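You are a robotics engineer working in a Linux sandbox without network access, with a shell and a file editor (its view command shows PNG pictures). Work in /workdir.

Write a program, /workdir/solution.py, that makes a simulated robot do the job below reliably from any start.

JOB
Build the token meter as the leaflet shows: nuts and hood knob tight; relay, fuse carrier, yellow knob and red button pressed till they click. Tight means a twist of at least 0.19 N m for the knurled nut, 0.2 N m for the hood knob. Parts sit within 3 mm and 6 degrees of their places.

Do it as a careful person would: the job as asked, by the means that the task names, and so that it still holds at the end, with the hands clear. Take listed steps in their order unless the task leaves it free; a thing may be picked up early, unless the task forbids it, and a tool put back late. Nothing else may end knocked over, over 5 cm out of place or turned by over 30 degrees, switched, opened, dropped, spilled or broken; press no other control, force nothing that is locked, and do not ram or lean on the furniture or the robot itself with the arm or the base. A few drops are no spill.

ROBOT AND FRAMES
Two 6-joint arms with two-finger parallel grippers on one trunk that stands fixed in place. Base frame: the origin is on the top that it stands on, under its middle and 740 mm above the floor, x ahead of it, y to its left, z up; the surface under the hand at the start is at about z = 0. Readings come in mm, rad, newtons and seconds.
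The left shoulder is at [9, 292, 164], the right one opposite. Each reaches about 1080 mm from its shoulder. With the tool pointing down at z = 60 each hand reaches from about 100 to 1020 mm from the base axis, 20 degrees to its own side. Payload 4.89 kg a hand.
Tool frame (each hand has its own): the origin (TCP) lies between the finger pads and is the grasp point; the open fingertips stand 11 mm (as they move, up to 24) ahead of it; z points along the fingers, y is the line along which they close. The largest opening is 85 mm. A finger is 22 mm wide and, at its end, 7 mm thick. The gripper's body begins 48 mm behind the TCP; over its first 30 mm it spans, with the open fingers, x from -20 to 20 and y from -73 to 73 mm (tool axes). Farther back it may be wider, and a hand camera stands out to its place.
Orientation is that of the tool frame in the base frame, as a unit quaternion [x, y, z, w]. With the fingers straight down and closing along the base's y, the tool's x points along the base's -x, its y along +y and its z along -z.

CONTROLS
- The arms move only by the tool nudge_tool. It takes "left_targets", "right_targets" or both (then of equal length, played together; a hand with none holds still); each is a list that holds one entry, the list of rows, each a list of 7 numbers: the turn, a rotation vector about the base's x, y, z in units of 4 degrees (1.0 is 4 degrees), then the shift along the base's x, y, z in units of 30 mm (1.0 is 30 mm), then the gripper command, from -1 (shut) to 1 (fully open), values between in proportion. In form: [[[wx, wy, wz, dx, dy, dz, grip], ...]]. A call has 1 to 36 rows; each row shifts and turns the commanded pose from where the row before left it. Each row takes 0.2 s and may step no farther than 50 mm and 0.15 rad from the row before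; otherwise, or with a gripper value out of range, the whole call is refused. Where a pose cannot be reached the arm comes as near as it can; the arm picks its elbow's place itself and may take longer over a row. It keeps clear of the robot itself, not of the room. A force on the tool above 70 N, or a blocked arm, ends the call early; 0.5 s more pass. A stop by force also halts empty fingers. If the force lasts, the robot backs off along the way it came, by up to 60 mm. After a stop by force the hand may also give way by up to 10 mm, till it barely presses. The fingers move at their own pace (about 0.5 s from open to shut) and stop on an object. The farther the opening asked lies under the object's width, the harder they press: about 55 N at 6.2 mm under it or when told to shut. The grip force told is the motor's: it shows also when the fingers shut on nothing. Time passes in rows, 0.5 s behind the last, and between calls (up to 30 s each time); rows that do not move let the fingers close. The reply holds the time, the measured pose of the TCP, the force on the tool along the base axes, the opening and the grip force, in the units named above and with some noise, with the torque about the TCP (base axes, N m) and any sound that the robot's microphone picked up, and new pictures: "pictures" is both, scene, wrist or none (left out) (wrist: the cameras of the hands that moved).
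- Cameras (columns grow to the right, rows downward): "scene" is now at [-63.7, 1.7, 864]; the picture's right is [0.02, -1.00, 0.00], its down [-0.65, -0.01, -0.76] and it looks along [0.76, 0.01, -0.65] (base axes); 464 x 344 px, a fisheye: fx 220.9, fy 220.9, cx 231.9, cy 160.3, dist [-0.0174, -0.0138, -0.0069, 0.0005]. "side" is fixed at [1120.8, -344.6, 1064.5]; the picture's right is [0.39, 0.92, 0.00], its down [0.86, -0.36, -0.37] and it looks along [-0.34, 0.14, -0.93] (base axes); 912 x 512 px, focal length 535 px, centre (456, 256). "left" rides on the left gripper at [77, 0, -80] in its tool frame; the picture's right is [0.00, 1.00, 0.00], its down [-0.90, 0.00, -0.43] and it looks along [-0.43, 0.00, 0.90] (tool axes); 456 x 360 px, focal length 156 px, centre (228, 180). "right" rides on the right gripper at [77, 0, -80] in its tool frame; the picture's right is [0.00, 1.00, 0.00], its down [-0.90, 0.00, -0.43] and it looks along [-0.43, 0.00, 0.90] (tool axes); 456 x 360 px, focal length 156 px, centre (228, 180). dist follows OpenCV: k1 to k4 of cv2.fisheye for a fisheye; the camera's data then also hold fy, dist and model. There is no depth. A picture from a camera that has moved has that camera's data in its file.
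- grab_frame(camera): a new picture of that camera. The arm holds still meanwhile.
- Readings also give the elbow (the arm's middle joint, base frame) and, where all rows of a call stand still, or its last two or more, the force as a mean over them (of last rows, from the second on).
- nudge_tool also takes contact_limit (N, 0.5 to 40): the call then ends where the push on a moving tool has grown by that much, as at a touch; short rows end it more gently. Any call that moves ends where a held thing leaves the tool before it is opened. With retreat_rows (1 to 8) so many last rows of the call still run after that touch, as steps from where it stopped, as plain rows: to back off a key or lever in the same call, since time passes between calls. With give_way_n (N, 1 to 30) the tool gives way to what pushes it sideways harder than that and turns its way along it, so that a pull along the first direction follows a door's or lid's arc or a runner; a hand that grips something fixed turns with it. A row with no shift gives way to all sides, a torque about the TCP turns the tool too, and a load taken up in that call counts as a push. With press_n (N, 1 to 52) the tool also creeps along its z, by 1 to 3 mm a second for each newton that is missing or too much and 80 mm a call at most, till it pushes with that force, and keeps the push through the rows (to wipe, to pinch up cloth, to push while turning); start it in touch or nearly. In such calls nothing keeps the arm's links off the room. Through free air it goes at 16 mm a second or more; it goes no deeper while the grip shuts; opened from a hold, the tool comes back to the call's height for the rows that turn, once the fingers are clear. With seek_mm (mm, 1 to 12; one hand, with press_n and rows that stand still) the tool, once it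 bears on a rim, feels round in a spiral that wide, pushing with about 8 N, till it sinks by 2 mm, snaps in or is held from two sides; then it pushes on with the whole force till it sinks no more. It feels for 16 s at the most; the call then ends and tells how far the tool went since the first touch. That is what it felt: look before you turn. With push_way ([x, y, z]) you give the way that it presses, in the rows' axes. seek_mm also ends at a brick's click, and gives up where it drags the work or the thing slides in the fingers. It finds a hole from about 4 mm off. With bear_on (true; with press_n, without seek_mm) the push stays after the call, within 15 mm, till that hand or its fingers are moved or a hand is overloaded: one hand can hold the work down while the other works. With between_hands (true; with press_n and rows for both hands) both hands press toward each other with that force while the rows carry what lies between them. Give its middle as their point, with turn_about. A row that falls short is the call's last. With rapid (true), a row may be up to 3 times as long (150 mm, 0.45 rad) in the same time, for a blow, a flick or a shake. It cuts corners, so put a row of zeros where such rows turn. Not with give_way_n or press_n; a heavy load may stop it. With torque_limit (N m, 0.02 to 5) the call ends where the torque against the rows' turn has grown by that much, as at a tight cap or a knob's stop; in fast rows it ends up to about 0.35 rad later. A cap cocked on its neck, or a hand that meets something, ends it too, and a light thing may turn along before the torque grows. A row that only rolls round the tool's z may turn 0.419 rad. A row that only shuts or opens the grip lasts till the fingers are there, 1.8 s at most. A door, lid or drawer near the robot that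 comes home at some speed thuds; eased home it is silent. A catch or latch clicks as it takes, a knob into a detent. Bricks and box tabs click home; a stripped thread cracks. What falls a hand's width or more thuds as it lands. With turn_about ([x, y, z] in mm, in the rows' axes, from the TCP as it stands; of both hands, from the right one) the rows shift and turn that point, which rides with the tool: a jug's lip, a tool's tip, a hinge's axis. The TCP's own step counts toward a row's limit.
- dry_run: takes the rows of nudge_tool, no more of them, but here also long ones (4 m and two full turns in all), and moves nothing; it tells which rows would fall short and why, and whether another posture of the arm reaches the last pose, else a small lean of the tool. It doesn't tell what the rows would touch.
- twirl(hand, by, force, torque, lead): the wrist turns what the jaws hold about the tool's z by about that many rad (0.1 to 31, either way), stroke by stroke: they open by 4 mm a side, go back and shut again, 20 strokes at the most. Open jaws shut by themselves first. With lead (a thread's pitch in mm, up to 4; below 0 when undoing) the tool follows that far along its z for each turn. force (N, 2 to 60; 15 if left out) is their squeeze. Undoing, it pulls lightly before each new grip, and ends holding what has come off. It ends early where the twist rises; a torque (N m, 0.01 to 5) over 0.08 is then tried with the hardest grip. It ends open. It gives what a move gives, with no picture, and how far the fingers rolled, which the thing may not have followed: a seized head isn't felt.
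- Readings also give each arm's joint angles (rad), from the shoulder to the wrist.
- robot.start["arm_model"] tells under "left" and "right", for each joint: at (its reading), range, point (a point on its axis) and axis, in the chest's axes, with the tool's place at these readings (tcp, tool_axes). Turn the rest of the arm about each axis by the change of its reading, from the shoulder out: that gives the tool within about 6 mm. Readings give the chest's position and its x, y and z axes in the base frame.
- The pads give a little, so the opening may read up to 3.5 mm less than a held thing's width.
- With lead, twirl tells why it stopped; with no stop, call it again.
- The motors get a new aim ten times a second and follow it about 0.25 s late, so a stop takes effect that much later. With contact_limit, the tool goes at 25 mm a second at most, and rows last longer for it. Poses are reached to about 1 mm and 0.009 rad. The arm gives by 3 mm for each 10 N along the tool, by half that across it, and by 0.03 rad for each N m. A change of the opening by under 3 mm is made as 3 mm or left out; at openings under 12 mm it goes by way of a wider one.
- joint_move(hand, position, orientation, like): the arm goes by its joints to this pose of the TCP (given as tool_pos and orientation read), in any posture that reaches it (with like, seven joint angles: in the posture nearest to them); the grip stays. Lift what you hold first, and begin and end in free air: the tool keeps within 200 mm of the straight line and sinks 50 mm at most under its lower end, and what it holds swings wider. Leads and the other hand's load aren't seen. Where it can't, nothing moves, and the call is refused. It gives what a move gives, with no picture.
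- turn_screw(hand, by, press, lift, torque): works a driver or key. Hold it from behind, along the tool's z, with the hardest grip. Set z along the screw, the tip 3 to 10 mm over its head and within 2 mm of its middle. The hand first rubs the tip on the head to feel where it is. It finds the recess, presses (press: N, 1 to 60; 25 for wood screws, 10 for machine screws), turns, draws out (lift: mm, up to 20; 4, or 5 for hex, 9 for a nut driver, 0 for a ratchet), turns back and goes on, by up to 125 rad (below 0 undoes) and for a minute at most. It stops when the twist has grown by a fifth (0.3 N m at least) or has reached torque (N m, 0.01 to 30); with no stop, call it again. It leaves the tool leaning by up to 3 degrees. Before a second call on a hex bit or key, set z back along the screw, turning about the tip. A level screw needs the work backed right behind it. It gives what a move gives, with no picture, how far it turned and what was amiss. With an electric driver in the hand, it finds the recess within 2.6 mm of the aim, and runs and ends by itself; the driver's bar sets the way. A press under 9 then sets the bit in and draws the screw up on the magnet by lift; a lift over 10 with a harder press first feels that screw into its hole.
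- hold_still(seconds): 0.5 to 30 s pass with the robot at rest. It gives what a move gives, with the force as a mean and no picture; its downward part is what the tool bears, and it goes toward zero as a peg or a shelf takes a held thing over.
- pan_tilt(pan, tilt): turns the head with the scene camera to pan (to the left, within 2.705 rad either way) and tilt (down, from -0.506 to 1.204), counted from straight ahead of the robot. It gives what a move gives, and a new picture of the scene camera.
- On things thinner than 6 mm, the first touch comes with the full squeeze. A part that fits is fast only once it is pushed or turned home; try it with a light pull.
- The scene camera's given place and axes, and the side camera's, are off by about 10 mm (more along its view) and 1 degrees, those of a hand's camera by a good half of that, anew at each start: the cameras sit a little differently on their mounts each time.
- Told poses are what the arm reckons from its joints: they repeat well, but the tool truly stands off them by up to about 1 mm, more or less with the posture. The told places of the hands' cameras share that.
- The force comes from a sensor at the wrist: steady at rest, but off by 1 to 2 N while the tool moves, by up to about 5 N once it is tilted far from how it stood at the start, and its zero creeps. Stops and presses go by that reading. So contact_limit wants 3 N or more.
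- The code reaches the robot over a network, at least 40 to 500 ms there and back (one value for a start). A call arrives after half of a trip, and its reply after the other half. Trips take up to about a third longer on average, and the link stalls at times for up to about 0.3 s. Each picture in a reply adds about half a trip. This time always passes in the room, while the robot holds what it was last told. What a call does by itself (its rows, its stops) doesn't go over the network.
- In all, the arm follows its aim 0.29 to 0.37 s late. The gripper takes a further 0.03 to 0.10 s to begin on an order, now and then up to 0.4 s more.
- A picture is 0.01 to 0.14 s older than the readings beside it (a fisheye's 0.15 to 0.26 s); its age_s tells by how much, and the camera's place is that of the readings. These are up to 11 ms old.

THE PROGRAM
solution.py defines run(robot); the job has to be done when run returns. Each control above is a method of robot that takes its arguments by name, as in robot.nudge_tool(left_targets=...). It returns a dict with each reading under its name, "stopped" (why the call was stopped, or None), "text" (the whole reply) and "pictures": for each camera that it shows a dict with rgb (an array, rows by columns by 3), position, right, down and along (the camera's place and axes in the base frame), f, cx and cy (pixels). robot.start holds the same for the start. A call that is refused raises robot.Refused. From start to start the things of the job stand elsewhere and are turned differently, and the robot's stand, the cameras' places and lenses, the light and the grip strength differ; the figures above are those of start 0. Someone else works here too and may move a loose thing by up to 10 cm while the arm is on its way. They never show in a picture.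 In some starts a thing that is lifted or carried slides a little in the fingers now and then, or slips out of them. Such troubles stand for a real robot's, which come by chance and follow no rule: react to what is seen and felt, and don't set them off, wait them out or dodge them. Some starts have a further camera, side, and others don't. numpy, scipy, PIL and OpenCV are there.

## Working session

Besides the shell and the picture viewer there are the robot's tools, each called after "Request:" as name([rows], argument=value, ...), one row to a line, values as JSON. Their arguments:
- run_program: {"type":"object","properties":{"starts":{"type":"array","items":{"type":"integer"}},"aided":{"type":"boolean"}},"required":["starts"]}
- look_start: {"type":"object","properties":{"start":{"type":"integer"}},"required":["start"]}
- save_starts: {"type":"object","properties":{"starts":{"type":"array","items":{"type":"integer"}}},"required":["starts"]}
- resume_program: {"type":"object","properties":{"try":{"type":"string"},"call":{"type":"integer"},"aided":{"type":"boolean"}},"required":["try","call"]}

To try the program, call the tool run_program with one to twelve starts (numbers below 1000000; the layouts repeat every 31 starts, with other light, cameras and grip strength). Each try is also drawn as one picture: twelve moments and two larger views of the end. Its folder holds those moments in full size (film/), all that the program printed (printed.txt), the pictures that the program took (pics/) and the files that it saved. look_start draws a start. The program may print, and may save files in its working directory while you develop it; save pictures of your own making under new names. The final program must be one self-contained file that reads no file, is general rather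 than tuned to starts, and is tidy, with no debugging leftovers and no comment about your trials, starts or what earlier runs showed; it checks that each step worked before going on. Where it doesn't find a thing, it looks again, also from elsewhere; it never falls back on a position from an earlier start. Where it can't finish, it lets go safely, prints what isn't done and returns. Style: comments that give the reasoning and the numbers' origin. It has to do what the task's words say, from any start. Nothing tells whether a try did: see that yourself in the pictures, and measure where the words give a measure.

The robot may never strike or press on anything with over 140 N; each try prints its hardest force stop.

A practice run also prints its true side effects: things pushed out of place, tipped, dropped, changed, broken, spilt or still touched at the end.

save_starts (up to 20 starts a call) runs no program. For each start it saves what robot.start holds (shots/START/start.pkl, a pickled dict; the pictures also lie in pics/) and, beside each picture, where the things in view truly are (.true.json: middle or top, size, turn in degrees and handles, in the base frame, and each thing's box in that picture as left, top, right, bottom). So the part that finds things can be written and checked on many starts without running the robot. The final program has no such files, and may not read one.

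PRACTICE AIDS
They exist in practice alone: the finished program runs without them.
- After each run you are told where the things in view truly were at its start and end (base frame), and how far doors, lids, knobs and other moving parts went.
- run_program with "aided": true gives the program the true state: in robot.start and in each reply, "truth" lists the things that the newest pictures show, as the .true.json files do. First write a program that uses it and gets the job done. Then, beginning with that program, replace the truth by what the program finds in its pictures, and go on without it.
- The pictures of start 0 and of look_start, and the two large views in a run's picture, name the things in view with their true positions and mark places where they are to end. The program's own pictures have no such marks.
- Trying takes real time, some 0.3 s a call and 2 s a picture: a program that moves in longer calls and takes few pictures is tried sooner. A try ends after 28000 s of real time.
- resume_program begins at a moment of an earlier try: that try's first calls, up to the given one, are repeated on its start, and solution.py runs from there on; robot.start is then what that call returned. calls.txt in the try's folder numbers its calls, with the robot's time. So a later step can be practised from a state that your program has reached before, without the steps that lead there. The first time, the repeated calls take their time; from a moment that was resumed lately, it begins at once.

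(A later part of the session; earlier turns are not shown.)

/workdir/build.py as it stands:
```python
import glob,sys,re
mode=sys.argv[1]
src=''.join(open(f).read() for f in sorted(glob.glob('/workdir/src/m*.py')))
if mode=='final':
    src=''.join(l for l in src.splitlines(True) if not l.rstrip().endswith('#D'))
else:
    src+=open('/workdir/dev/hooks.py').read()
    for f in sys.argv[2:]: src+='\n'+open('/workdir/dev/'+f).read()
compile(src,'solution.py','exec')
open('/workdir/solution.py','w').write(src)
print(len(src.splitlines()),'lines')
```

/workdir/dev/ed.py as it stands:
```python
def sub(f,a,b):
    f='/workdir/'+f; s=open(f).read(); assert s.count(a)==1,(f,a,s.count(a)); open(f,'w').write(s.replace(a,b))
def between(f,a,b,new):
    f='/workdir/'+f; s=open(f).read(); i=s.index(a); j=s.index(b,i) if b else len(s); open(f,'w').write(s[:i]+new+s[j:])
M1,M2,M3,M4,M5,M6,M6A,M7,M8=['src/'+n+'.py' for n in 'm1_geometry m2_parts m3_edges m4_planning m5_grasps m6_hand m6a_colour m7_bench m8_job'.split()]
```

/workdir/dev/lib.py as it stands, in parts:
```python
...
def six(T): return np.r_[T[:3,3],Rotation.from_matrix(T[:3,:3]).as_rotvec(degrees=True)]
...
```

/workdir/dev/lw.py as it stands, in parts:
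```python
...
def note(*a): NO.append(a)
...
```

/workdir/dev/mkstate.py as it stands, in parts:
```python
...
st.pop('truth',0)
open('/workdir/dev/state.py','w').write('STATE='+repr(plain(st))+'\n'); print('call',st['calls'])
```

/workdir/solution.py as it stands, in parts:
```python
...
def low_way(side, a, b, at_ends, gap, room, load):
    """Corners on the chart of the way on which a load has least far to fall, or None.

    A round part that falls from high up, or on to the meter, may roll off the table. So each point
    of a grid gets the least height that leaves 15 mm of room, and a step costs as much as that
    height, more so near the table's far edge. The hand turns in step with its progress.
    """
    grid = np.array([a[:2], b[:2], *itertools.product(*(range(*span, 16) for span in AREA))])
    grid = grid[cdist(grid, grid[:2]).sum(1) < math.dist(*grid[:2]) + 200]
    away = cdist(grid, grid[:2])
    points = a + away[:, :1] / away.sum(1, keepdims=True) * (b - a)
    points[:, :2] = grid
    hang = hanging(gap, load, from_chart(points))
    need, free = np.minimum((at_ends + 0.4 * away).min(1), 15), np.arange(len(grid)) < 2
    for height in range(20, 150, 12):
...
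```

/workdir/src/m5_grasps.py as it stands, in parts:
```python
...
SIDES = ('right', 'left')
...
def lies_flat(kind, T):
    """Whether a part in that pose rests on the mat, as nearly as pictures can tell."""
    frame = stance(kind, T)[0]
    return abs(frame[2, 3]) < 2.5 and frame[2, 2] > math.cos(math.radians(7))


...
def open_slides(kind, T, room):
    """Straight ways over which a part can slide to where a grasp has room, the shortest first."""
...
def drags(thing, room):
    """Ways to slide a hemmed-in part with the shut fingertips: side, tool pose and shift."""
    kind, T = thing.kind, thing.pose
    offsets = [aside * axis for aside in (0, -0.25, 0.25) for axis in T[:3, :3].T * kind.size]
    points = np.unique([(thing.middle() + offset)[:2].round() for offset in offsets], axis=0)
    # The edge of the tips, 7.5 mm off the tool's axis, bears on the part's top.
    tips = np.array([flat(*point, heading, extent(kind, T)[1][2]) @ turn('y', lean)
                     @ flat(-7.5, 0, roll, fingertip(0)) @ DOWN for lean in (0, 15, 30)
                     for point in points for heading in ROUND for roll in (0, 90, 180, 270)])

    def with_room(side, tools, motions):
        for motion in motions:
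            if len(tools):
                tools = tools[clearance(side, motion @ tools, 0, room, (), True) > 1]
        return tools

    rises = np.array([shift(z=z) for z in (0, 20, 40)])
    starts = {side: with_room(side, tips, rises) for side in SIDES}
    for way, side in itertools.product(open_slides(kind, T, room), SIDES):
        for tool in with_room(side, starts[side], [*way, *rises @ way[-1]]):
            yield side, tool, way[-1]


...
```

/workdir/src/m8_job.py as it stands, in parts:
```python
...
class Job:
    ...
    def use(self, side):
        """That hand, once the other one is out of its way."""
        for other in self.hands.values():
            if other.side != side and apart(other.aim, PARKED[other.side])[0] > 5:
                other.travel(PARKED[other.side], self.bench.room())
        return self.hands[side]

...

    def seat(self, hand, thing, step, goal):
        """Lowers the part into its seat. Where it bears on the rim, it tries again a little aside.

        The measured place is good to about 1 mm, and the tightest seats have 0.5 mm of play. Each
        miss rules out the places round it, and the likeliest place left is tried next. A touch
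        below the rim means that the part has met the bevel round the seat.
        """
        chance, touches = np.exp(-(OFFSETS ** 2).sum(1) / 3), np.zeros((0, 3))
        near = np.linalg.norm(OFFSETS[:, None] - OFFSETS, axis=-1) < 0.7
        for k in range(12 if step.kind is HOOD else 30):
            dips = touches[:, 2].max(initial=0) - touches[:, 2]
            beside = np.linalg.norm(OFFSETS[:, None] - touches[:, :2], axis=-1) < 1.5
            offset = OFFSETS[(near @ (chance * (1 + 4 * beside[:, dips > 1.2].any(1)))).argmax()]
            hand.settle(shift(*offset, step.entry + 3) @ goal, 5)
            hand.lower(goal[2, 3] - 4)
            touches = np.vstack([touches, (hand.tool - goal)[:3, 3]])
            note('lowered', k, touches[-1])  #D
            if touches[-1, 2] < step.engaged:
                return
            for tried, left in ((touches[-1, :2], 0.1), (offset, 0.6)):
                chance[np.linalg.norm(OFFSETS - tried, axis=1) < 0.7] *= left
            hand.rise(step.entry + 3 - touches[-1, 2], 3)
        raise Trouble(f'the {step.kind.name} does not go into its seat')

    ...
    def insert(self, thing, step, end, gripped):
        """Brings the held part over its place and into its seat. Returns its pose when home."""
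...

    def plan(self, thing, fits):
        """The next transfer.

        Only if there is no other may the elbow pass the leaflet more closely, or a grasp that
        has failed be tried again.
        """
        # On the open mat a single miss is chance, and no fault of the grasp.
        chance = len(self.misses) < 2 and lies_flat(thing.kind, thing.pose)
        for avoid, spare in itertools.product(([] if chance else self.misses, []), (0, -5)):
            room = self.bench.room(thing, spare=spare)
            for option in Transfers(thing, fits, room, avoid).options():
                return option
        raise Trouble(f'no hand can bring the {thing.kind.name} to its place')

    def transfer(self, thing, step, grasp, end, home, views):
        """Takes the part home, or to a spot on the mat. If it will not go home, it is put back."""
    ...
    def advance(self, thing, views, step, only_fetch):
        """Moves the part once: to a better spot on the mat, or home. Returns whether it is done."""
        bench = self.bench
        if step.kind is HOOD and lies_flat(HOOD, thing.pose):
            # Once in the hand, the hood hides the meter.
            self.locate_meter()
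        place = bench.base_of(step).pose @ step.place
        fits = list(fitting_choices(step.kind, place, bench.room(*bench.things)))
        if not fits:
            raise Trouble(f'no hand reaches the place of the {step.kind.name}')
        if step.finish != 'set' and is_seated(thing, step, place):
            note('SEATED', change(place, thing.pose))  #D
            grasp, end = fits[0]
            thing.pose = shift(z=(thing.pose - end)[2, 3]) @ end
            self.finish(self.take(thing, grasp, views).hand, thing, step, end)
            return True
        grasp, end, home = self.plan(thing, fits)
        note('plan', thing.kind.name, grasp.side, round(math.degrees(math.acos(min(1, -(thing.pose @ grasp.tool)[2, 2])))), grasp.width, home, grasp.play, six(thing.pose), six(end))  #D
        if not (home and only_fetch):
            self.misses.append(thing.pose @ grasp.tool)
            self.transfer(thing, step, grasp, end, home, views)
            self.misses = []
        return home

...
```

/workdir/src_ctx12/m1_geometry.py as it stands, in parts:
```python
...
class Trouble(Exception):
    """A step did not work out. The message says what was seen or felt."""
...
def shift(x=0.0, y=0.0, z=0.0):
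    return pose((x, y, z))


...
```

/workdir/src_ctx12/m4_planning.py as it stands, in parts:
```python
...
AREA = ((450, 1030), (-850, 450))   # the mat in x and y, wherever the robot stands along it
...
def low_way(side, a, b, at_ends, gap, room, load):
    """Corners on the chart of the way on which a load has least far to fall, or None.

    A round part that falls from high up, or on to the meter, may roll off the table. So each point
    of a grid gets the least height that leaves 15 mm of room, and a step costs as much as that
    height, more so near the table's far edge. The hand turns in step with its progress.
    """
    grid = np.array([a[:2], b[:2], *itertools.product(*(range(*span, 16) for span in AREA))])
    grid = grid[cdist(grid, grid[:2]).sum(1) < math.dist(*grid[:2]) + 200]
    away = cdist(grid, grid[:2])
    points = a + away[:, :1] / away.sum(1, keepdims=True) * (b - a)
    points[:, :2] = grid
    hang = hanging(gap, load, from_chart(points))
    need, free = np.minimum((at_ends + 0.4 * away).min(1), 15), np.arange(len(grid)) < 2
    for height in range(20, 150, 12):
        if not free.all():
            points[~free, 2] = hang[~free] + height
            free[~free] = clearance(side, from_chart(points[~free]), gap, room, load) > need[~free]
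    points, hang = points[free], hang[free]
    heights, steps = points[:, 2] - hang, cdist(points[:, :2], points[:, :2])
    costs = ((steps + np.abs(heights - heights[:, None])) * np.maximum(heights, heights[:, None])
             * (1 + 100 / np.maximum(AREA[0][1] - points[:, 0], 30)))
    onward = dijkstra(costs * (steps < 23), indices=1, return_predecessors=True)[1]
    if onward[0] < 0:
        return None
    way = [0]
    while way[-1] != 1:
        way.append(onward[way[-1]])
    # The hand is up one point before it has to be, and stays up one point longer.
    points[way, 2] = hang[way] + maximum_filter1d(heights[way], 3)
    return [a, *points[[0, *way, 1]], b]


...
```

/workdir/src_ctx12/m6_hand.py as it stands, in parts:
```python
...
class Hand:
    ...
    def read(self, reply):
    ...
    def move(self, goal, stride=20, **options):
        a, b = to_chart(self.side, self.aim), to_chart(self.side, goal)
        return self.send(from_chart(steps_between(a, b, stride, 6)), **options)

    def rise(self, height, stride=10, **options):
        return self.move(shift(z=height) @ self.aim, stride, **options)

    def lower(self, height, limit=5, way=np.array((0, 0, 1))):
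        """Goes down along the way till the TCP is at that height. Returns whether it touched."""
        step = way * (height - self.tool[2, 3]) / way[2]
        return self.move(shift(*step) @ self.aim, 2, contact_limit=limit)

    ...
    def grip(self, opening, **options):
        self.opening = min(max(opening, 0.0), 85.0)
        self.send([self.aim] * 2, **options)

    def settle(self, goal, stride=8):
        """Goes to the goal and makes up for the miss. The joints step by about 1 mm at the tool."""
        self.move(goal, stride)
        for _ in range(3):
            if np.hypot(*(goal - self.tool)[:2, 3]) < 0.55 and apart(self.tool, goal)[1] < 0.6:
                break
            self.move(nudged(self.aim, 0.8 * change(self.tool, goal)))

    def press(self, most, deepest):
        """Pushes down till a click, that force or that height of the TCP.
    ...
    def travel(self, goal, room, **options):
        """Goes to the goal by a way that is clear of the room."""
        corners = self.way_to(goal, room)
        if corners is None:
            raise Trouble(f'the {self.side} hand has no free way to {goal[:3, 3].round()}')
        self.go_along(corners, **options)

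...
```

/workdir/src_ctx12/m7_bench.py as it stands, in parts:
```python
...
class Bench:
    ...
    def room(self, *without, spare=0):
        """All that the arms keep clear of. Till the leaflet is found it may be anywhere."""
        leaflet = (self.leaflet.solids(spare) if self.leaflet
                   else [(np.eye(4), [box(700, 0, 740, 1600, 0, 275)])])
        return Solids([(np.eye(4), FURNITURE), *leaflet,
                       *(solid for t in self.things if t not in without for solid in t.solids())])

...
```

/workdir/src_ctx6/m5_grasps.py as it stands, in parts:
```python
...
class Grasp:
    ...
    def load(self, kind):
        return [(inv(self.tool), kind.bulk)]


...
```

```bash
cd /workdir; cat > /tmp/e3.py <<'EOF'
import sys; sys.path.insert(0,'/workdir/dev')
from ed import *
sub(M5,'''    for way, side in itertools.product(open_slides(kind, T, room), SIDES):
''','''    # If no one pose of the hand has room all the way, the first half is a start.
    ways = open_slides(kind, T, room)
    for way, side in itertools.product(ways + [way[:len(way) // 2 + 1] for way in ways], SIDES):
''')
sub(M8,'''    def plan(self, thing, fits):
        """The next transfer.
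''','''    def plan(self, thing, fits):
        """The next transfer, or None.
''')
sub(M8,'''        raise Trouble(f'no hand can bring the {thing.kind.name} to its place')
''','''        return None
''')
sub(M8,'''        grasp, end, home = self.plan(thing, fits)
''','''        option = self.plan(thing, fits)
        in_a_nook = not option or len(self.misses) > 3 and not lies_flat(step.kind, thing.pose)
        if in_a_nook and self.slide_out(thing):
            self.misses = []
            raise Trouble(f'the {step.kind.name} was hemmed in, and has been slid aside')
        if not option:
            raise Trouble(f'no hand can bring the {step.kind.name} to its place')
        grasp, end, home = option
''')
sub(M8,'''    def seat(self, hand, thing, step, goal):
''','''    def slide_out(self, thing):
        """Drags a part into the open with a light push on its top. Returns whether it could."""
        for side, tool, motion in drags(thing, self.bench.room(thing)):
            note('DRAG', side, six(tool), motion[:3, 3])  #D
            hand = self.use(side)
            hand.grip(0)
            hand.travel(shift(z=40) @ tool, self.bench.room())
            hand.settle(shift(z=12) @ tool)
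            hand.clicked = False
            if hand.lower(tool[2, 3] - 8, 4):
                hand.press(4, tool[2, 3] - 8)
                note('on top', (hand.tool - tool)[:3, 3], hand.force)  #D
                hand.move(motion @ hand.aim, 2, contact_limit=12)
                note('dragged', (hand.tool - tool)[:3, 3], hand.force)  #D
                thing.pose = motion @ thing.pose
            hand.rise(40, 5)
            return True
        return False

    def seat(self, hand, thing, step, goal):
''')
EOF
python3 /tmp/e3.py; python3 build.py dev; cd dev; export OMP_NUM_THREADS=1 OPENBLAS_NUM_THREADS=1; cat lw.py lw2.py; cat mkstate.py state.py 2>/dev/null | cut -c1-200 | head -40; ls ../runs | tail -14
```

```text
2285 lines
from mv2 import *
import pickle
out=[]; NO=[]
def note(*a): NO.append(a)
import lib; lib.note=note
for s in range(int(sys.argv[1]),int(sys.argv[2])):
    b,_=world(s,0)
    for k,step in enumerate(STEPS):
        th=next(t for t in b.loose() if t.kind is step.kind); kind=th.kind
        place=b.base_of(step).pose@step.place
        fits=list(fitting_choices(kind,place,b.room(*b.things)))
        for n in range(5):
            o=next((o for spare in (0,-5) for o in Transfers(th,fits,b.room(th,spare=spare)).options()),None)
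            if o is None: print(s,kind.name,'FAIL'); break
            g,end,fin=o; room=b.room(th); load=[(inv(g.tool),kind.bulk)]
            A=shift(z=20)@th.pose@g.tool
            goals=[shift(z=step.entry+z)@end@g.tool for z in range(12,120,8)] if fin else [shift(z=22)@end@g.tool]
            B=next((G for G in goals if clearance(g.side,G,g.width,room,load)[0]>6),goals[0])
            NO.clear(); t0=time.process_time(); r=route(g.side,A,B,g.width,room,load); dt=time.process_time()-t0
            if r is None: print(s,kind.name,'NOROUTE')
            else:
                pts=np.vstack([steps_between(p,q,5,2) for p,q in zip(r,r[1:])]); T=from_chart(pts); foot=T[:,2,3]-hanging(g.width,load,T)
                ds=np.r_[0,np.linalg.norm(np.diff(pts[:,:3],axis=0),axis=1)]
                out.append(dict(s=s,kind=kind.name,fin=fin,dt=dt,no=list(NO),L=ds.sum(),high=ds[foot>35].sum(),hh=ds[foot>60].sum(),D=math.dist(A[:2,3],B[:2,3]),pts=pts,foot=foot,clear=clearance(g.side,T,g.width,room,load),room=(room.centres,room.axes,room.halves),rows=sum(len(steps_between(p,q,25,6)) for p,q in zip(r,r[1:]))))
            th.pose=end
            if fin: break
        th.pose=place; th.fitted=True
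        if kind is HOOD: b.close_meter()
pickle.dump(out,open(f'/tmp/lw_{sys.argv[1]}.pkl','wb'))
import pickle,glob,numpy as np
O=[o for f in glob.glob('/tmp/lw_*.pkl') for o in pickle.load(open(f,'rb'))]
for k in dict.fromkeys(o['kind'] for o in O):
  for fin in (True,False):
    X=[o for o in O if o['kind']==k and o['fin']==fin]
    if X: print(f"{k:13} {fin!s:5} n{len(X):3} nolow {sum(bool(o['no']) for o in X):2} (notfree {sum(o['no'][0][1] for o in X if o['no'])}, short {sum(o['D']<=30 for o in X)}) dt {np.mean([o['dt'] for o in X]):.1f}/{max(o['dt'] for o in X):.1f} D {np.mean([o['D'] for o in X]):.0f} L {np.mean([o['L'] for o in X]):.0f} >35: {np.mean([o['high'] for o in X]):.0f} >60: {np.mean([o['hh'] for o in X]):.0f} rows {np.mean([o['rows'] for o in X]):.0f}")
import pickle,sys,numpy as np
f=open(f'/workdir/runs/{sys.argv[1]}/state.pkl','rb')
def plain(x):
    if isinstance(x,np.ndarray): return x.tolist()
    if isinstance(x,np.generic): return x.item()
    if isinstance(x,dict): return {k:plain(v) for k,v in x.items()}
    if isinstance(x,(list,tuple)): return [plain(v) for v in x]
    return x
while True:
    st=pickle.load(f)
    if st['k']==int(sys.argv[2]) and st.get('what','step')=='step': break
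st.pop('truth',0)
open('/workdir/dev/state.py','w').write('STATE='+repr(plain(st))+'\n'); print('call',st['calls'])
STATE={'what': 'step', 'k': 3, 'calls': 204, 'things': [['hood', [[-0.1777016995013817, 0.9840843995848184, 2.209316762151442e-05, 721.9342022968541], [-0.9840843913775535, -0.17770169498679803, -0.00
026_start142
026_start143
027_start133
027_start135
027_start137
027_start143
027_start144
027_start145
027_start146
027_start147
027_start148
027_start149
027_start150
027_start151
```

```bash
cd /workdir/dev; export OMP_NUM_THREADS=1 OPENBLAS_NUM_THREADS=1; timeout 560 python3 dr.py 1 50 5 2>&1 | grep NOGR; cat lg.sh; cat hooks.py | head -80
```

```text
5 3 magnet side [-72.  71.]  NOGRASP drag[-20.   0.](4s) ok p10 5s
12 15 magnet up [-57. -12.]  NOGRASP NODRAG(4s) 15s
13 11 magnet up [-38.   7.]  NOGRASP NODRAG(1s) 12s
15 3 magnet side [ 73. -15.]  NOGRASP drag[ 0. 52.](3s) ok p10 4s
25 25 magnet up [-74.   6.]  NOGRASP NODRAG(1s) 11s
28 23 magnet up [-19. -63.]  NOGRASP drag[8. 0.](4s) ok p6 14s
35 10 magnet side [7. 2.]  NOGRASP NODRAG(2s) 3s
38 28 magnet up [-73.  -3.]  NOGRASP NODRAG(1s) 11s
45 13 magnet up [-57. -16.]  NOGRASP NODRAG(3s) 13s
46 15 magnet side [-45. -13.]  NOGRASP NODRAG(1s) 2s
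#!/bin/bash
# lg.sh RUN from to [all]: compact log between two calls
awk -v a=$2 -v b=$3 '{n=substr($1,2,length($1)-2)+0; if ($1 ~ /^\[[0-9]+\]$/ && n>=a && n<=b) print}' /workdir/runs/$1/log.txt | if [ -z "$4" ]; then grep -v '^\[[0-9]*\]     '; else cat; fi | sed -E "s/nudge //; s/contact_limit/cl/; s/'pictures': 'wrist'/pic/; s/torque_limit/tl/; s/np.float64\(([^)]*)\)/\1/g; s/the force on the tool changed by as much as was asked/TOUCH/; s/ +/ /g" | cut -c1-170


# ---- DEV HOOKS
import pickle, time as _time, traceback, base64, zlib
np.set_printoptions(precision=2, suppress=True, linewidth=200)
_LOG = []
CALLS = [0]
VIEWS = []; DETAIL = []
def note(*a):
    with open('log.txt', 'a') as f:
        print(f'[{CALLS[0]}]', *[round(float(x), 2) if isinstance(x, (float, np.floating)) else x for x in a], file=f)
def six(T): return np.r_[T[:3, 3], Rotation.from_matrix(T[:3, :3]).as_rotvec(degrees=True)]
def keep(tag, view, **more):
    ok, png = cv2.imencode('.png', view.rgb.astype(np.uint8))
    with open('views.pkl', 'ab') as f:
        pickle.dump(dict(tag=tag, call=CALLS[0], png=png, told=view.told, mount=view.hand.mount, tool=view.tool, gap=view.gap, side=view.hand.side, f=view.focal, **more), f)
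class Spy:
    def __init__(self, robot): self._r = robot; self.start = robot.start; self.Refused = robot.Refused; self.truth = robot.start.get('truth')
    def __getattr__(self, name):
        fn = getattr(self._r, name)
        def call(**kw):
            r = fn(**kw); CALLS[0] += 1
            if r.get('truth'): self.truth = r['truth']
            side = kw.get('hand') or ('left' if 'left_targets' in kw else 'right')
            opts = {k: v for k, v in kw.items() if 'targets' not in k}
            rows = kw.get(side + '_targets')
            with open('text.txt', 'a') as f: print(f'[{CALLS[0]}]', name, opts, r['text'], file=f)
            if side + '_tool_pos' in r:
                sounds = [l for l in r['text'].split('\n') if 'heard' in l or 'first touch' in l or 'rolled' in l]
                note('   ', name[:5], side[0], len(rows[0]) if rows else '', opts or '', 't', r['time_s'], r[side + '_tool_pos'], 'F', r[side + '_ft_force'], 'gap', r[side + '_finger_gap'], r[side + '_grip_force'], (r['stopped'] or '').split(': ',1)[-1].split(';')[0], sounds or '')
            return r
        return call
def dump(job,what='step',**more):
    b=job.bench
    st=dict(what=what,k=len(STEPS)-len(job.to_do),calls=CALLS[0],things=[(t.kind.name,t.pose,t.fitted,t.lost) for t in b.things],leaflet=b.leaflet.pose,hands={s:(h.mount,h.aim,h.opening) for s,h in job.hands.items()},truth=job.hands['right'].robot.truth,**more)
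    with open('state.pkl','ab') as f: pickle.dump(st,f)
KINDS_BY_NAME={k.name:k for k in [*(s.kind for s in STEPS),PLATE,LEAFLET]}
def restore(job):
    st=STATE; b=job.bench; b.things=[Thing(KINDS_BY_NAME[n],np.array(T),f,u) for n,T,f,u in st['things']]; b.plate=next(t for t in b.things if t.kind is PLATE); b.leaflet=Thing(LEAFLET,np.array(st['leaflet']))
    for s,(m,a,o) in st['hands'].items(): h=job.hands[s]; h.mount,h.opening,h.aim=np.array(m),o,np.array(a)
    CALLS[0]=st['calls']; job.to_do=job.to_do[st['k']:]
```

```bash
cd /workdir; cat > /tmp/e4.py <<'EOF'
import sys; sys.path.insert(0,'/workdir/dev')
from ed import *
sub(M5,'''    # If no one pose of the hand has room all the way, the first half is a start.
    ways = open_slides(kind, T, room)
    for way, side in itertools.product(ways + [way[:len(way) // 2 + 1] for way in ways], SIDES):
''','''    for way, side in itertools.product(open_slides(kind, T, room), SIDES):
''')
EOF
python3 /tmp/e4.py; grep -nE 'STEP|TROUBLE|identify|plan ' runs/027_start149/log.txt | tail -32 | cut -c1-170; python3 - <<'EOF'
import pickle
f=open('/workdir/runs/027_start149/state.pkl','rb')
while True:
    try: st=pickle.load(f)
    except EOFError: break
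    if st['k']>=6: print(st['what'],st['k'],st['calls'])
EOF
```

```text
613:[271] TROUBLE the part slipped out of the right hand
634:[287] identify fuse carrier 2.07 [ 702.17 -428.61   -0.1     0.     -0.    -64.03] [1. 0. 0.]
635:[287] plan fuse carrier right 45 24.0 False 10.0 [ 695.61 -415.12    5.9    87.94  -54.98   87.94] [ 670. -310.    0.   -0.   -0.  -90.]
656:[303] plan fuse carrier right 0 12 True 10.0 [ 673.27 -310.14   -0.      0.     -0.    -89.8 ] [ 827.95 -257.78    7.99    0.      0.03  -89.89]
693:[332] STEP 4 token track
696:[333] plan token track right 0 42 True 10.0 [ 875.03 -427.54    0.03   -0.      0.    163.01] [ 748.07 -194.87    7.95    0.03   -0.     90.04]
722:[352] STEP 5 magnet
725:[353] plan magnet right 0 14 True 10.0 [ 907.9  -267.73   -0.      0.     -0.    -13.49] [ 739.27 -182.86   12.87    0.03   -0.     90.15]
923:[513] TROUBLE the magnet does not go into its seat
945:[530] identify magnet 2.05 [ 910.62 -268.74   -0.19    0.     -0.    -48.21] [0. 0. 1.]
946:[530] plan magnet right 0 14 True 10.0 [ 910.62 -268.74   -0.19    0.     -0.    -48.21] [ 739.62 -182.89   13.03    0.03   -0.     89.97]
972:[548] STEP 6 gauge rail
975:[549] plan gauge rail right 5 36 False 10.0 [ 928.48 -316.59   -0.     -0.     -0.    106.33] [ 910. -250.    0.    0.    0.    0.]
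990:[560] TROUBLE the part slipped out of the right hand
1008:[573] identify gauge rail 1.98 [ 936.03 -302.11   -0.54    3.81   -0.19  -77.37] [0. 0. 1.]
1009:[573] plan gauge rail right 8 36 False 10.0 [ 936.03 -302.11   -0.54    3.81   -0.19  -77.37] [ 910. -250.    0.    0.    0.    0.]
1029:[588] plan gauge rail right 0 12 True 10.0 [ 908.03 -253.97   -0.     -0.     -0.      0.13] [ 760.6  -201.7    20.02    0.03   -0.     89.94]
1044:[599] TROUBLE the part slipped out of the right hand
1064:[614] identify gauge rail 2.07 [ 777.21 -190.18    7.12    0.04    0.2   -87.09] [0. 0. 1.]
1065:[614] TROUBLE no hand can bring the gauge rail to its place
1086:[630] identify gauge rail 2.09 [ 777.3  -189.83    7.97   -0.58   -0.68   93.23] [0. 0. 1.]
1087:[630] TROUBLE no hand can bring the gauge rail to its place
1108:[645] identify gauge rail 2.07 [ 776.94 -189.84    7.65    0.49    0.52  -86.99] [0. 0. 1.]
1109:[645] TROUBLE no hand can bring the gauge rail to its place
1130:[661] identify gauge rail 2.09 [ 777.08 -190.09    7.75    0.55    0.11  -86.77] [0. 0. 1.]
1131:[661] TROUBLE no hand can bring the gauge rail to its place
1151:[676] identify gauge rail 1.98 [ 777.07 -190.02    7.84    1.13   -0.17  -86.46] [0. 0. 1.]
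1152:[676] TROUBLE no hand can bring the gauge rail to its place
1173:[692] identify gauge rail 2.07 [ 777.29 -190.1     7.59    0.75    0.13  -87.34] [0. 0. 1.]
1174:[692] TROUBLE no hand can bring the gauge rail to its place
1196:[708] identify gauge rail 2.06 [ 777.18 -189.83    7.83   -0.58   -1.41   93.54] [0. 0. 1.]
1197:[708] TROUBLE no hand can bring the gauge rail to its place
step 6 548
hunt 6 573
hunt 6 614
hunt 6 630
hunt 6 645
hunt 6 661
hunt 6 676
hunt 6 692
hunt 6 708
```

```bash
cd /workdir; dev/lg.sh 027_start149 353 548 | cut -c1-130 | head -70; cd dev; cat > mkstate2.py <<'EOF'
import pickle,sys,numpy as np
src=open('/workdir/dev/mkstate.py').read().replace("st['k']==int(sys.argv[2]) and st.get('what','step')=='step'","st['calls']==int(sys.argv[2])")
exec(src)
EOF
python3 mkstate2.py 027_start149 614; cd ..; python3 build.py dev state.py; sed -n '610,618p' runs/027_start149/calls.txt | cut -c1-200
```

```text
[353] recognise magnet 1.51 [ 0. -0.52 -0.03 0. -0. 0. ]
[353] plan magnet right 0 14 True 10.0 [ 907.9 -267.73 -0. 0. -0. -13.49] [ 739.27 -182.86 12.87 0.03 -0. 90.15]
[355] close [ 0.15 0.08 -0.01 -0. -0. 0.01] 0.71
[357] above [ 0.05 -0.04 -0.01 -0. -0. 0.01] 0.75
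[364] slide 18.08 [ 6 3 6 3 2 2 2 2 3 1 2 1 16 4 5 2 2 3 3 3 4 3 5 2 5]
[364] meter [-0.13 0.25 -0.19 0.14] 0.81
[364] part token track [0.15 0.07 0.28] 0.91
[368] lowered 0 [0.37 0.32 6.7 ]
[372] lowered 1 [-0.93 -0.78 6.6 ]
[377] lowered 2 [ 0.47 -0.98 6.7 ]
[382] lowered 3 [-0.73 0.12 6.6 ]
[388] lowered 4 [1.07 0.12 6.8 ]
[392] lowered 5 [0.57 1.12 6.5 ]
[397] lowered 6 [-0.03 -1.78 6.6 ]
[401] lowered 7 [-0.53 1.32 6.7 ]
[407] lowered 8 [-1.13 -0.18 6.5 ]
[412] lowered 9 [ 1.67 -0.78 6.4 ]
[416] lowered 10 [-1.73 0.32 6.5 ]
[421] lowered 11 [2.67 1.12 6.7 ]
[425] lowered 12 [ 1.67 -1.88 6.5 ]
[429] lowered 13 [-1.53 -1.38 6.4 ]
[435] lowered 14 [0.57 1.62 6.5 ]
[441] lowered 15 [-1.63 1.82 6.6 ]
[445] lowered 16 [1.87 0.82 6.3 ]
[449] lowered 17 [-2.53 -1.28 6.3 ]
[453] lowered 18 [-0.23 2.62 6.6 ]
[459] lowered 19 [-0.73 -0.68 6.4 ]
[465] lowered 20 [ 2.47 -0.78 6.4 ]
[469] lowered 21 [ 0.87 -2.88 6.5 ]
[474] lowered 22 [1.77 2.02 6.3 ]
[479] lowered 23 [-0.63 -2.88 6.4 ]
[483] lowered 24 [-2.03 -0.48 6.2 ]
[488] lowered 25 [-2.83 0.82 6.3 ]
[493] lowered 26 [0.87 2.52 6.3 ]
[497] lowered 27 [ 0.67 -1.88 6.2 ]
[501] lowered 28 [-1.23 -2.18 6.4 ]
[506] lowered 29 [2.67 0.72 6.5 ]
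[507] putting back the magnet does not go into its seat
[511] set down -0.7
[513] TROUBLE the magnet does not go into its seat
[519] meter [-0.36 -0.21 0.01 0.01] 0.83
[519] meter [ 0.34 0.22 0.04 0.06 -0.16 0.24 -0.03 0.03 -0.27 -0. ] 0.84
[522] lead [ 910.05 -269.99 8.5 ] 0.58
[530] trace [ 910.05 -269.99 8.5 ] 4
[530] identify magnet 2.05 [ 910.62 -268.74 -0.19 0. -0. -48.21] [0. 0. 1.]
[530] plan magnet right 0 14 True 10.0 [ 910.62 -268.74 -0.19 0. -0. -48.21] [ 739.62 -182.89 13.03 0.03 -0. 89.97]
[531] close [ 0.1 0.21 0.18 -0. 0. 0. ] 0.69
[533] above [-0.24 -0.15 -0.01 0. -0. 0.01] 0.78
[541] slide 18.44 [ 8 2 3 2 2 2 2 2 3 1 3 2 15 4 5 1 2 1 3 1 1 3 5 3 7]
[541] meter [ 0.29 0.26 -0.01 0.26] 0.78
[541] part token track [ 0.09 -0.07 -0.06] 0.9
[545] lowered 0 [ 0.04 -0.04 0.08]
[548] part magnet [-0.44 -0.1 -0. ] 0.72
[548] STEP 6 gauge rail
call 614
2285 lines
610 1650.7 s nudge_tool
611 1658.8 s nudge_tool
612 1661.7 s nudge_tool
613 1663.8 s nudge_tool
614 1667.3 s nudge_tool
615 1700.2 s nudge_tool
616 1704.6 s nudge_tool
617 1708.9 s nudge_tool
618 1716.3 s nudge_tool
```

```bash
cd /workdir; export OMP_NUM_THREADS=1 OPENBLAS_NUM_THREADS=1; python3 build.py dev; cd dev; cat lw3.py; rm -f /tmp/lw_*.pkl; (python3 lw.py 0 3 & python3 lw.py 3 6; wait); python3 lw2.py; mkdir -p /tmp/lwA; mv /tmp/lw_*.pkl /tmp/lwA/; cd ..; cat > /tmp/e5.py <<'EOF'
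import sys; sys.path.insert(0,'/workdir/dev')
from ed import *
sub(M4,"math.dist(*grid[:2]) + 200]","math.dist(*grid[:2]) + 300]")
sub(M4,'''    costs = ((steps + np.abs(heights - heights[:, None])) * np.maximum(heights, heights[:, None])
             * (1 + 100 / np.maximum(AREA[0][1] - points[:, 0], 30)))
''','''    risks = np.maximum(heights, heights[:, None]).clip(20) - 14
    costs = ((steps + np.abs(heights - heights[:, None])) * risks
             * (1 + 100 / np.maximum(AREA[0][1] - points[:, 0], 30)))
''')
EOF
python3 /tmp/e5.py; python3 build.py dev; cd dev; (python3 lw.py 0 3 & python3 lw.py 3 6; wait); python3 lw2.py
```

```text
2283 lines
import pickle,glob,numpy as np,cv2,sys,itertools
O=[o for f in sorted(glob.glob('/tmp/lw_*.pkl')) for o in pickle.load(open(f,'rb'))]
X=[o for o in O if o['kind'] in sys.argv[1].split(',') and (o['fin'] or 'all' in sys.argv)][:12]
ims=[]
for o in X:
    im=np.full((260,480,3),255,np.uint8); P=lambda x,y:(int((400-y)*0.4),int((1060-x)*0.4))
    for c,a,h in zip(*o['room']):
        cs=np.array([c+a@(h*s) for s in itertools.product((-1,1),repeat=3)]); top=cs[:,2].max()
        cv2.polylines(im,[cv2.convexHull(np.array([P(*p[:2]) for p in cs]))],True,(int(max(0,200-top*2)),)*3,1)
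    for p,f in zip(o['pts'],o['foot']): cv2.circle(im,P(*p[:2]),1,(0,160,0) if f<25 else (255,120,0) if f<45 else (0,160,255) if f<70 else (0,0,255),-1)
    cv2.putText(im,f"{o['s']} {o['kind']} max {o['foot'].max():.0f} minclear {o['clear'][8:-8].min() if len(o['clear'])>17 else 0:.0f}",(4,250),0,0.45,(0,0,0)); ims.append(im)
while len(ims)%3: ims.append(im*0)
cv2.imwrite('/tmp/m.png',np.vstack([np.hstack(ims[i:i+3]) for i in range(0,len(ims),3)]))
transformer   True  n  6 nolow  0 (notfree 0, short 0) dt 0.4/0.5 D 221 L 275 >35: 57 >60: 0 rows 28
timer board   True  n  6 nolow  0 (notfree 0, short 0) dt 0.5/0.7 D 222 L 252 >35: 147 >60: 0 rows 23
timer board   False n  1 nolow  0 (notfree 0, short 0) dt 0.2/0.2 D 133 L 134 >35: 0 >60: 0 rows 30
relay         True  n  6 nolow  0 (notfree 0, short 0) dt 0.3/0.3 D 127 L 231 >35: 20 >60: 0 rows 22
relay         False n 10 nolow  3 (notfree 0, short 3) dt 0.2/0.3 D 82 L 98 >35: 1 >60: 0 rows 27
fuse carrier  True  n  6 nolow  0 (notfree 0, short 0) dt 0.3/0.4 D 163 L 272 >35: 47 >60: 0 rows 20
fuse carrier  False n 10 nolow  1 (notfree 0, short 1) dt 0.2/0.4 D 89 L 100 >35: 16 >60: 0 rows 24
token track   True  n  6 nolow  0 (notfree 0, short 0) dt 0.7/0.9 D 274 L 450 >35: 167 >60: 86 rows 30
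token track   False n  3 nolow  0 (notfree 0, short 0) dt 0.5/0.9 D 230 L 311 >35: 104 >60: 0 rows 23
magnet        True  n  6 nolow  0 (notfree 0, short 0) dt 0.3/0.5 D 164 L 262 >35: 14 >60: 0 rows 37
magnet        False n  3 nolow  0 (notfree 0, short 0) dt 0.4/0.6 D 206 L 239 >35: 53 >60: 0 rows 23
gauge rail    True  n  6 nolow  0 (notfree 0, short 0) dt 0.4/0.4 D 163 L 248 >35: 117 >60: 0 rows 30
gauge rail    False n  2 nolow  0 (notfree 0, short 0) dt 0.4/0.6 D 176 L 204 >35: 83 >60: 0 rows 18
track cover   True  n  6 nolow  0 (notfree 0, short 0) dt 0.5/0.5 D 203 L 374 >35: 247 >60: 122 rows 32
track cover   False n  6 nolow  1 (notfree 0, short 0) dt 0.3/0.5 D 136 L 155 >35: 32 >60: 0 rows 20
knurled nut   True  n 12 nolow  0 (notfree 0, short 0) dt 0.4/0.6 D 139 L 204 >35: 117 >60: 66 rows 28
knurled nut   False n  8 nolow  0 (notfree 0, short 0) dt 0.4/0.6 D 211 L 244 >35: 0 >60: 0 rows 23
cash cup      True  n  6 nolow  0 (notfree 0, short 0) dt 0.7/0.9 D 425 L 521 >35: 107 >60: 0 rows 40
hood          True  n  6 nolow  0 (notfree 0, short 0) dt 0.8/1.1 D 259 L 340 >35: 312 >60: 266 rows 42
hood          False n  4 nolow  1 (notfree 1, short 0) dt 0.3/0.3 D 143 L 160 >35: 36 >60: 0 rows 30
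hood knob     True  n  6 nolow  0 (notfree 0, short 0) dt 0.4/0.4 D 218 L 465 >35: 216 >60: 183 rows 31
hood knob     False n  5 nolow  0 (notfree 0, short 0) dt 0.1/0.2 D 156 L 169 >35: 0 >60: 0 rows 36
red button    True  n  6 nolow  0 (notfree 0, short 0) dt 0.2/0.2 D 88 L 157 >35: 132 >60: 104 rows 17
red button    False n  6 nolow  0 (notfree 0, short 0) dt 0.2/0.3 D 217 L 233 >35: 19 >60: 0 rows 27
yellow knob   True  n  6 nolow  0 (notfree 0, short 0) dt 0.3/0.5 D 248 L 335 >35: 149 >60: 122 rows 34
yellow knob   False n  1 nolow  0 (notfree 0, short 0) dt 0.1/0.1 D 52 L 53 >35: 0 >60: 0 rows 14
2284 lines
transformer   True  n  6 nolow  0 (notfree 0, short 0) dt 0.5/0.8 D 221 L 325 >35: 23 >60: 0 rows 30
timer board   True  n  6 nolow  0 (notfree 0, short 0) dt 0.8/1.1 D 222 L 285 >35: 125 >60: 0 rows 24
timer board   False n  1 nolow  0 (notfree 0, short 0) dt 0.4/0.4 D 133 L 137 >35: 0 >60: 0 rows 31
relay         True  n  6 nolow  0 (notfree 0, short 0) dt 0.4/0.5 D 127 L 238 >35: 19 >60: 0 rows 22
relay         False n 10 nolow  3 (notfree 0, short 3) dt 0.3/0.6 D 82 L 98 >35: 1 >60: 0 rows 27
fuse carrier  True  n  6 nolow  0 (notfree 0, short 0) dt 0.5/0.7 D 163 L 316 >35: 29 >60: 0 rows 23
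fuse carrier  False n 10 nolow  1 (notfree 0, short 1) dt 0.4/0.6 D 89 L 101 >35: 16 >60: 0 rows 24
token track   True  n  6 nolow  0 (notfree 0, short 0) dt 1.0/1.4 D 274 L 463 >35: 146 >60: 86 rows 31
token track   False n  3 nolow  0 (notfree 0, short 0) dt 0.8/1.3 D 230 L 316 >35: 100 >60: 0 rows 23
magnet        True  n  6 nolow  0 (notfree 0, short 0) dt 0.6/0.8 D 164 L 311 >35: 0 >60: 0 rows 39
magnet        False n  3 nolow  0 (notfree 0, short 0) dt 0.6/0.8 D 206 L 244 >35: 49 >60: 0 rows 24
gauge rail    True  n  6 nolow  0 (notfree 0, short 0) dt 0.6/0.7 D 163 L 265 >35: 107 >60: 0 rows 31
gauge rail    False n  2 nolow  0 (notfree 0, short 0) dt 0.7/0.9 D 176 L 353 >35: 0 >60: 0 rows 25
track cover   True  n  6 nolow  0 (notfree 0, short 0) dt 0.7/0.8 D 203 L 555 >35: 254 >60: 84 rows 41
track cover   False n  6 nolow  1 (notfree 0, short 0) dt 0.5/0.8 D 136 L 156 >35: 32 >60: 0 rows 20
knurled nut   True  n 12 nolow  0 (notfree 0, short 0) dt 0.6/0.9 D 139 L 256 >35: 105 >60: 54 rows 30
knurled nut   False n  8 nolow  0 (notfree 0, short 0) dt 0.5/0.8 D 211 L 275 >35: 0 >60: 0 rows 25
cash cup      True  n  6 nolow  0 (notfree 0, short 0) dt 1.0/1.4 D 425 L 528 >35: 92 >60: 0 rows 40
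hood          True  n  6 nolow  0 (notfree 0, short 0) dt 1.2/1.5 D 259 L 353 >35: 309 >60: 266 rows 42
hood          False n  4 nolow  1 (notfree 1, short 0) dt 0.5/0.6 D 143 L 160 >35: 36 >60: 0 rows 30
hood knob     True  n  6 nolow  0 (notfree 0, short 0) dt 0.5/0.6 D 218 L 518 >35: 215 >60: 170 rows 34
hood knob     False n  5 nolow  0 (notfree 0, short 0) dt 0.2/0.2 D 156 L 169 >35: 0 >60: 0 rows 36
red button    True  n  6 nolow  0 (notfree 0, short 0) dt 0.3/0.3 D 88 L 159 >35: 133 >60: 104 rows 18
red button    False n  6 nolow  0 (notfree 0, short 0) dt 0.3/0.5 D 217 L 233 >35: 19 >60: 0 rows 27
yellow knob   True  n  6 nolow  0 (notfree 0, short 0) dt 0.5/0.7 D 248 L 335 >35: 149 >60: 121 rows 34
yellow knob   False n  1 nolow  0 (notfree 0, short 0) dt 0.2/0.2 D 52 L 56 >35: 0 >60: 0 rows 15
```

```bash
cd /workdir; grep -n "risks" -A3 -B3 src/m4_planning.py; cd dev; python3 lw3.py "magnet,gauge rail"
```

```text
169-            free[~free] = clearance(side, from_chart(points[~free]), gap, room, load) > need[~free]
170-    points, hang = points[free], hang[free]
171-    heights, steps = points[:, 2] - hang, cdist(points[:, :2], points[:, :2])
172:    risks = np.maximum(heights, heights[:, None]).clip(20) - 14
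173:    costs = ((steps + np.abs(heights - heights[:, None])) * risks
174-             * (1 + 100 / np.maximum(AREA[0][1] - points[:, 0], 30)))
175-    onward = dijkstra(costs * (steps < 23), indices=1, return_predecessors=True)[1]
176-    if onward[0] < 0:
```

View /tmp/m.png

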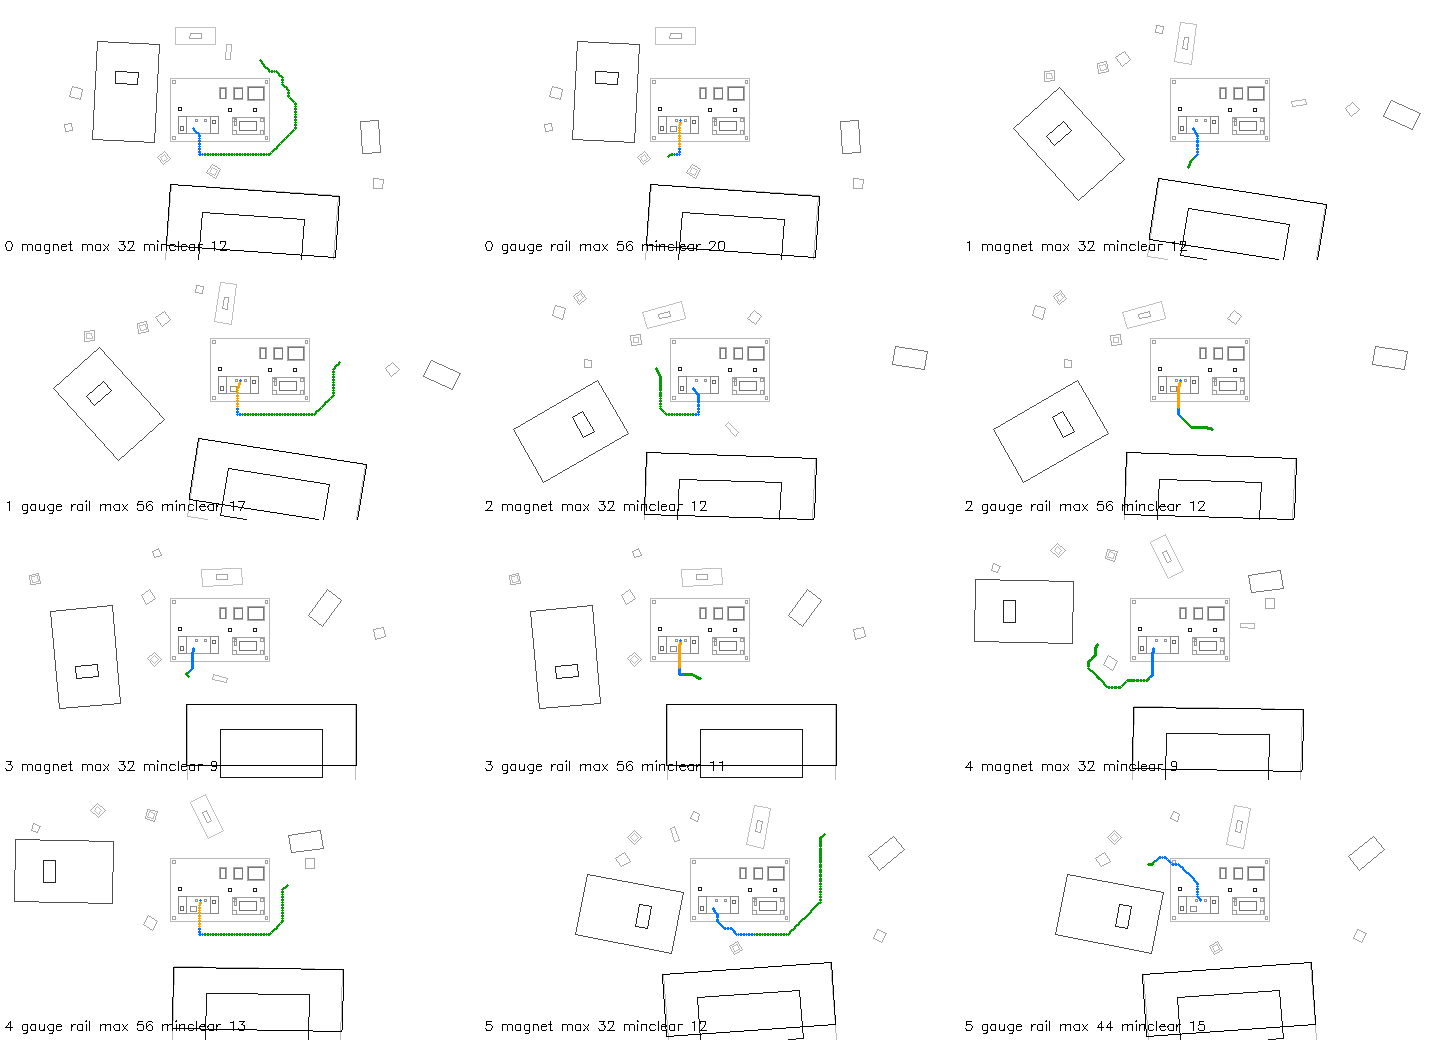

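```bash
cd /workdir; cat > /tmp/e6.py <<'EOF'
import sys; sys.path.insert(0,'/workdir/dev')
from ed import *
sub(M4,'''    of a grid gets the least height that leaves 15 mm of room, and a step costs as much as that
    height, more so near the table's far edge. The hand turns in step with its progress.
''','''    of a grid gets the least height that leaves 15 mm of room, and a step costs the more, the higher
    it is and the nearer the table's far edge. The hand turns in step with its progress.
''')
sub(M4,'''    risks = np.maximum(heights, heights[:, None]).clip(20) - 14
''','''    # A step 45 mm up, over the meter, counts as five along the mat.
    risks = np.maximum(heights, heights[:, None]).clip(20) - 14
''')
EOF
python3 /tmp/e6.py; python3 build.py dev state.py; grep -c STATE= solution.py; cut -c1-60 dev/state.py
```

```text
2287 lines
1
STATE={'what': 'hunt', 'k': 6, 'calls': 614, 'things': [['ho
```

Request:
resume_program(try="027_start149", call=614)

```text
start 149: the program ran to its end; ended at 2485 s after 120 calls; force stops 0; side effects: none; picture: runs/028_start149/film.png
truly, at the start (base frame, mm): timer board middle [643.0, -484.0, 13.0], turned -18.0 degrees; transformer middle [595.0, -576.0, 16.0], turned 2.0 degrees; token track middle [875.0, -428.0, 12.0], turned 163.0 degrees; gauge rail middle [929.0, -317.0, 6.0], turned -74.0 degrees; round magnet middle [908.0, -268.0, 9.0], turned 165.0 degrees; track cover middle [956.0, -111.0, 9.0], turned 92.0 degrees; cash cup middle [887.0, -579.0, 20.0], turned -25.0 degrees; meter hood middle [811.0, 132.0, 41.0], turned -54.0 degrees; relay middle [768.0, -435.0, 10.0], turned 134.0 degrees; fuse carrier middle [674.0, -349.0, 6.0], turned 107.0 degrees; knurled nut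 middle [989.0, 50.0, 8.0], turned -79.0 degrees; knurled nut middle [979.0, -212.0, 8.0], turned -127.0 degrees; hood knob middle [813.0, -73.0, 9.0], turned -61.0 degrees; minutes knob middle [682.0, -562.0, 9.0], turned -142.0 degrees; return button middle [873.0, -95.0, 9.0], turned -54.0 degrees
truly, at the end (base frame, mm): timer board middle [746.0, -320.0, 29.0], turned 89.0 degrees; transformer middle [827.0, -340.0, 24.0], turned -90.0 degrees; token track middle [748.0, -195.0, 20.0], turned 90.0 degrees; gauge rail middle [777.0, -190.0, 14.0], turned 93.0 degrees; round magnet middle [740.0, -182.0, 22.0], turned -57.0 degrees; track cover middle [956.0, -111.0, 9.0], turned 92.0 degrees; cash cup middle [887.0, -579.0, 20.0], turned -25.0 degrees; meter hood middle [811.0, 132.0, 41.0], turned -54.0 degrees; relay middle [828.0, -295.0, 24.0], turned 90.0 degrees; fuse carrier middle [828.0, -258.0, 23.0], turned 90.0 degrees; knurled nut middle [989.0, 50.0, 8.0], turned -79.0 degrees; knurled nut middle [979.0, -212.0, 8.0], turned -127.0 degrees; hood knob middle [813.0, -73.0, 9.0], turned -61.0 degrees; minutes knob middle [682.0, -562.0, 9.0], turned -142.0 degrees; return button middle [873.0, -95.0, 9.0], turned -54.0 degrees
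gauge rail: no hand can bring the gauge rail to its place
gauge rail: no hand can bring the gauge rail to its place
gauge rail: no hand can bring the gauge rail to its place
gauge rail: no hand can bring the gauge rail to its place
gauge rail: no hand can bring the gauge rail to its place
gauge rail: no hand can bring the gauge rail to its place
gauge rail: no hand can bring the gauge rail to its place
gauge rail: no hand can bring the gauge rail to its place
Stopped: the gauge rail could not be fitted. Not fitted: gauge rail, track cover, knurled nut, knurled nut, cash cup, hood, hood knob, red button, yellow knob
```

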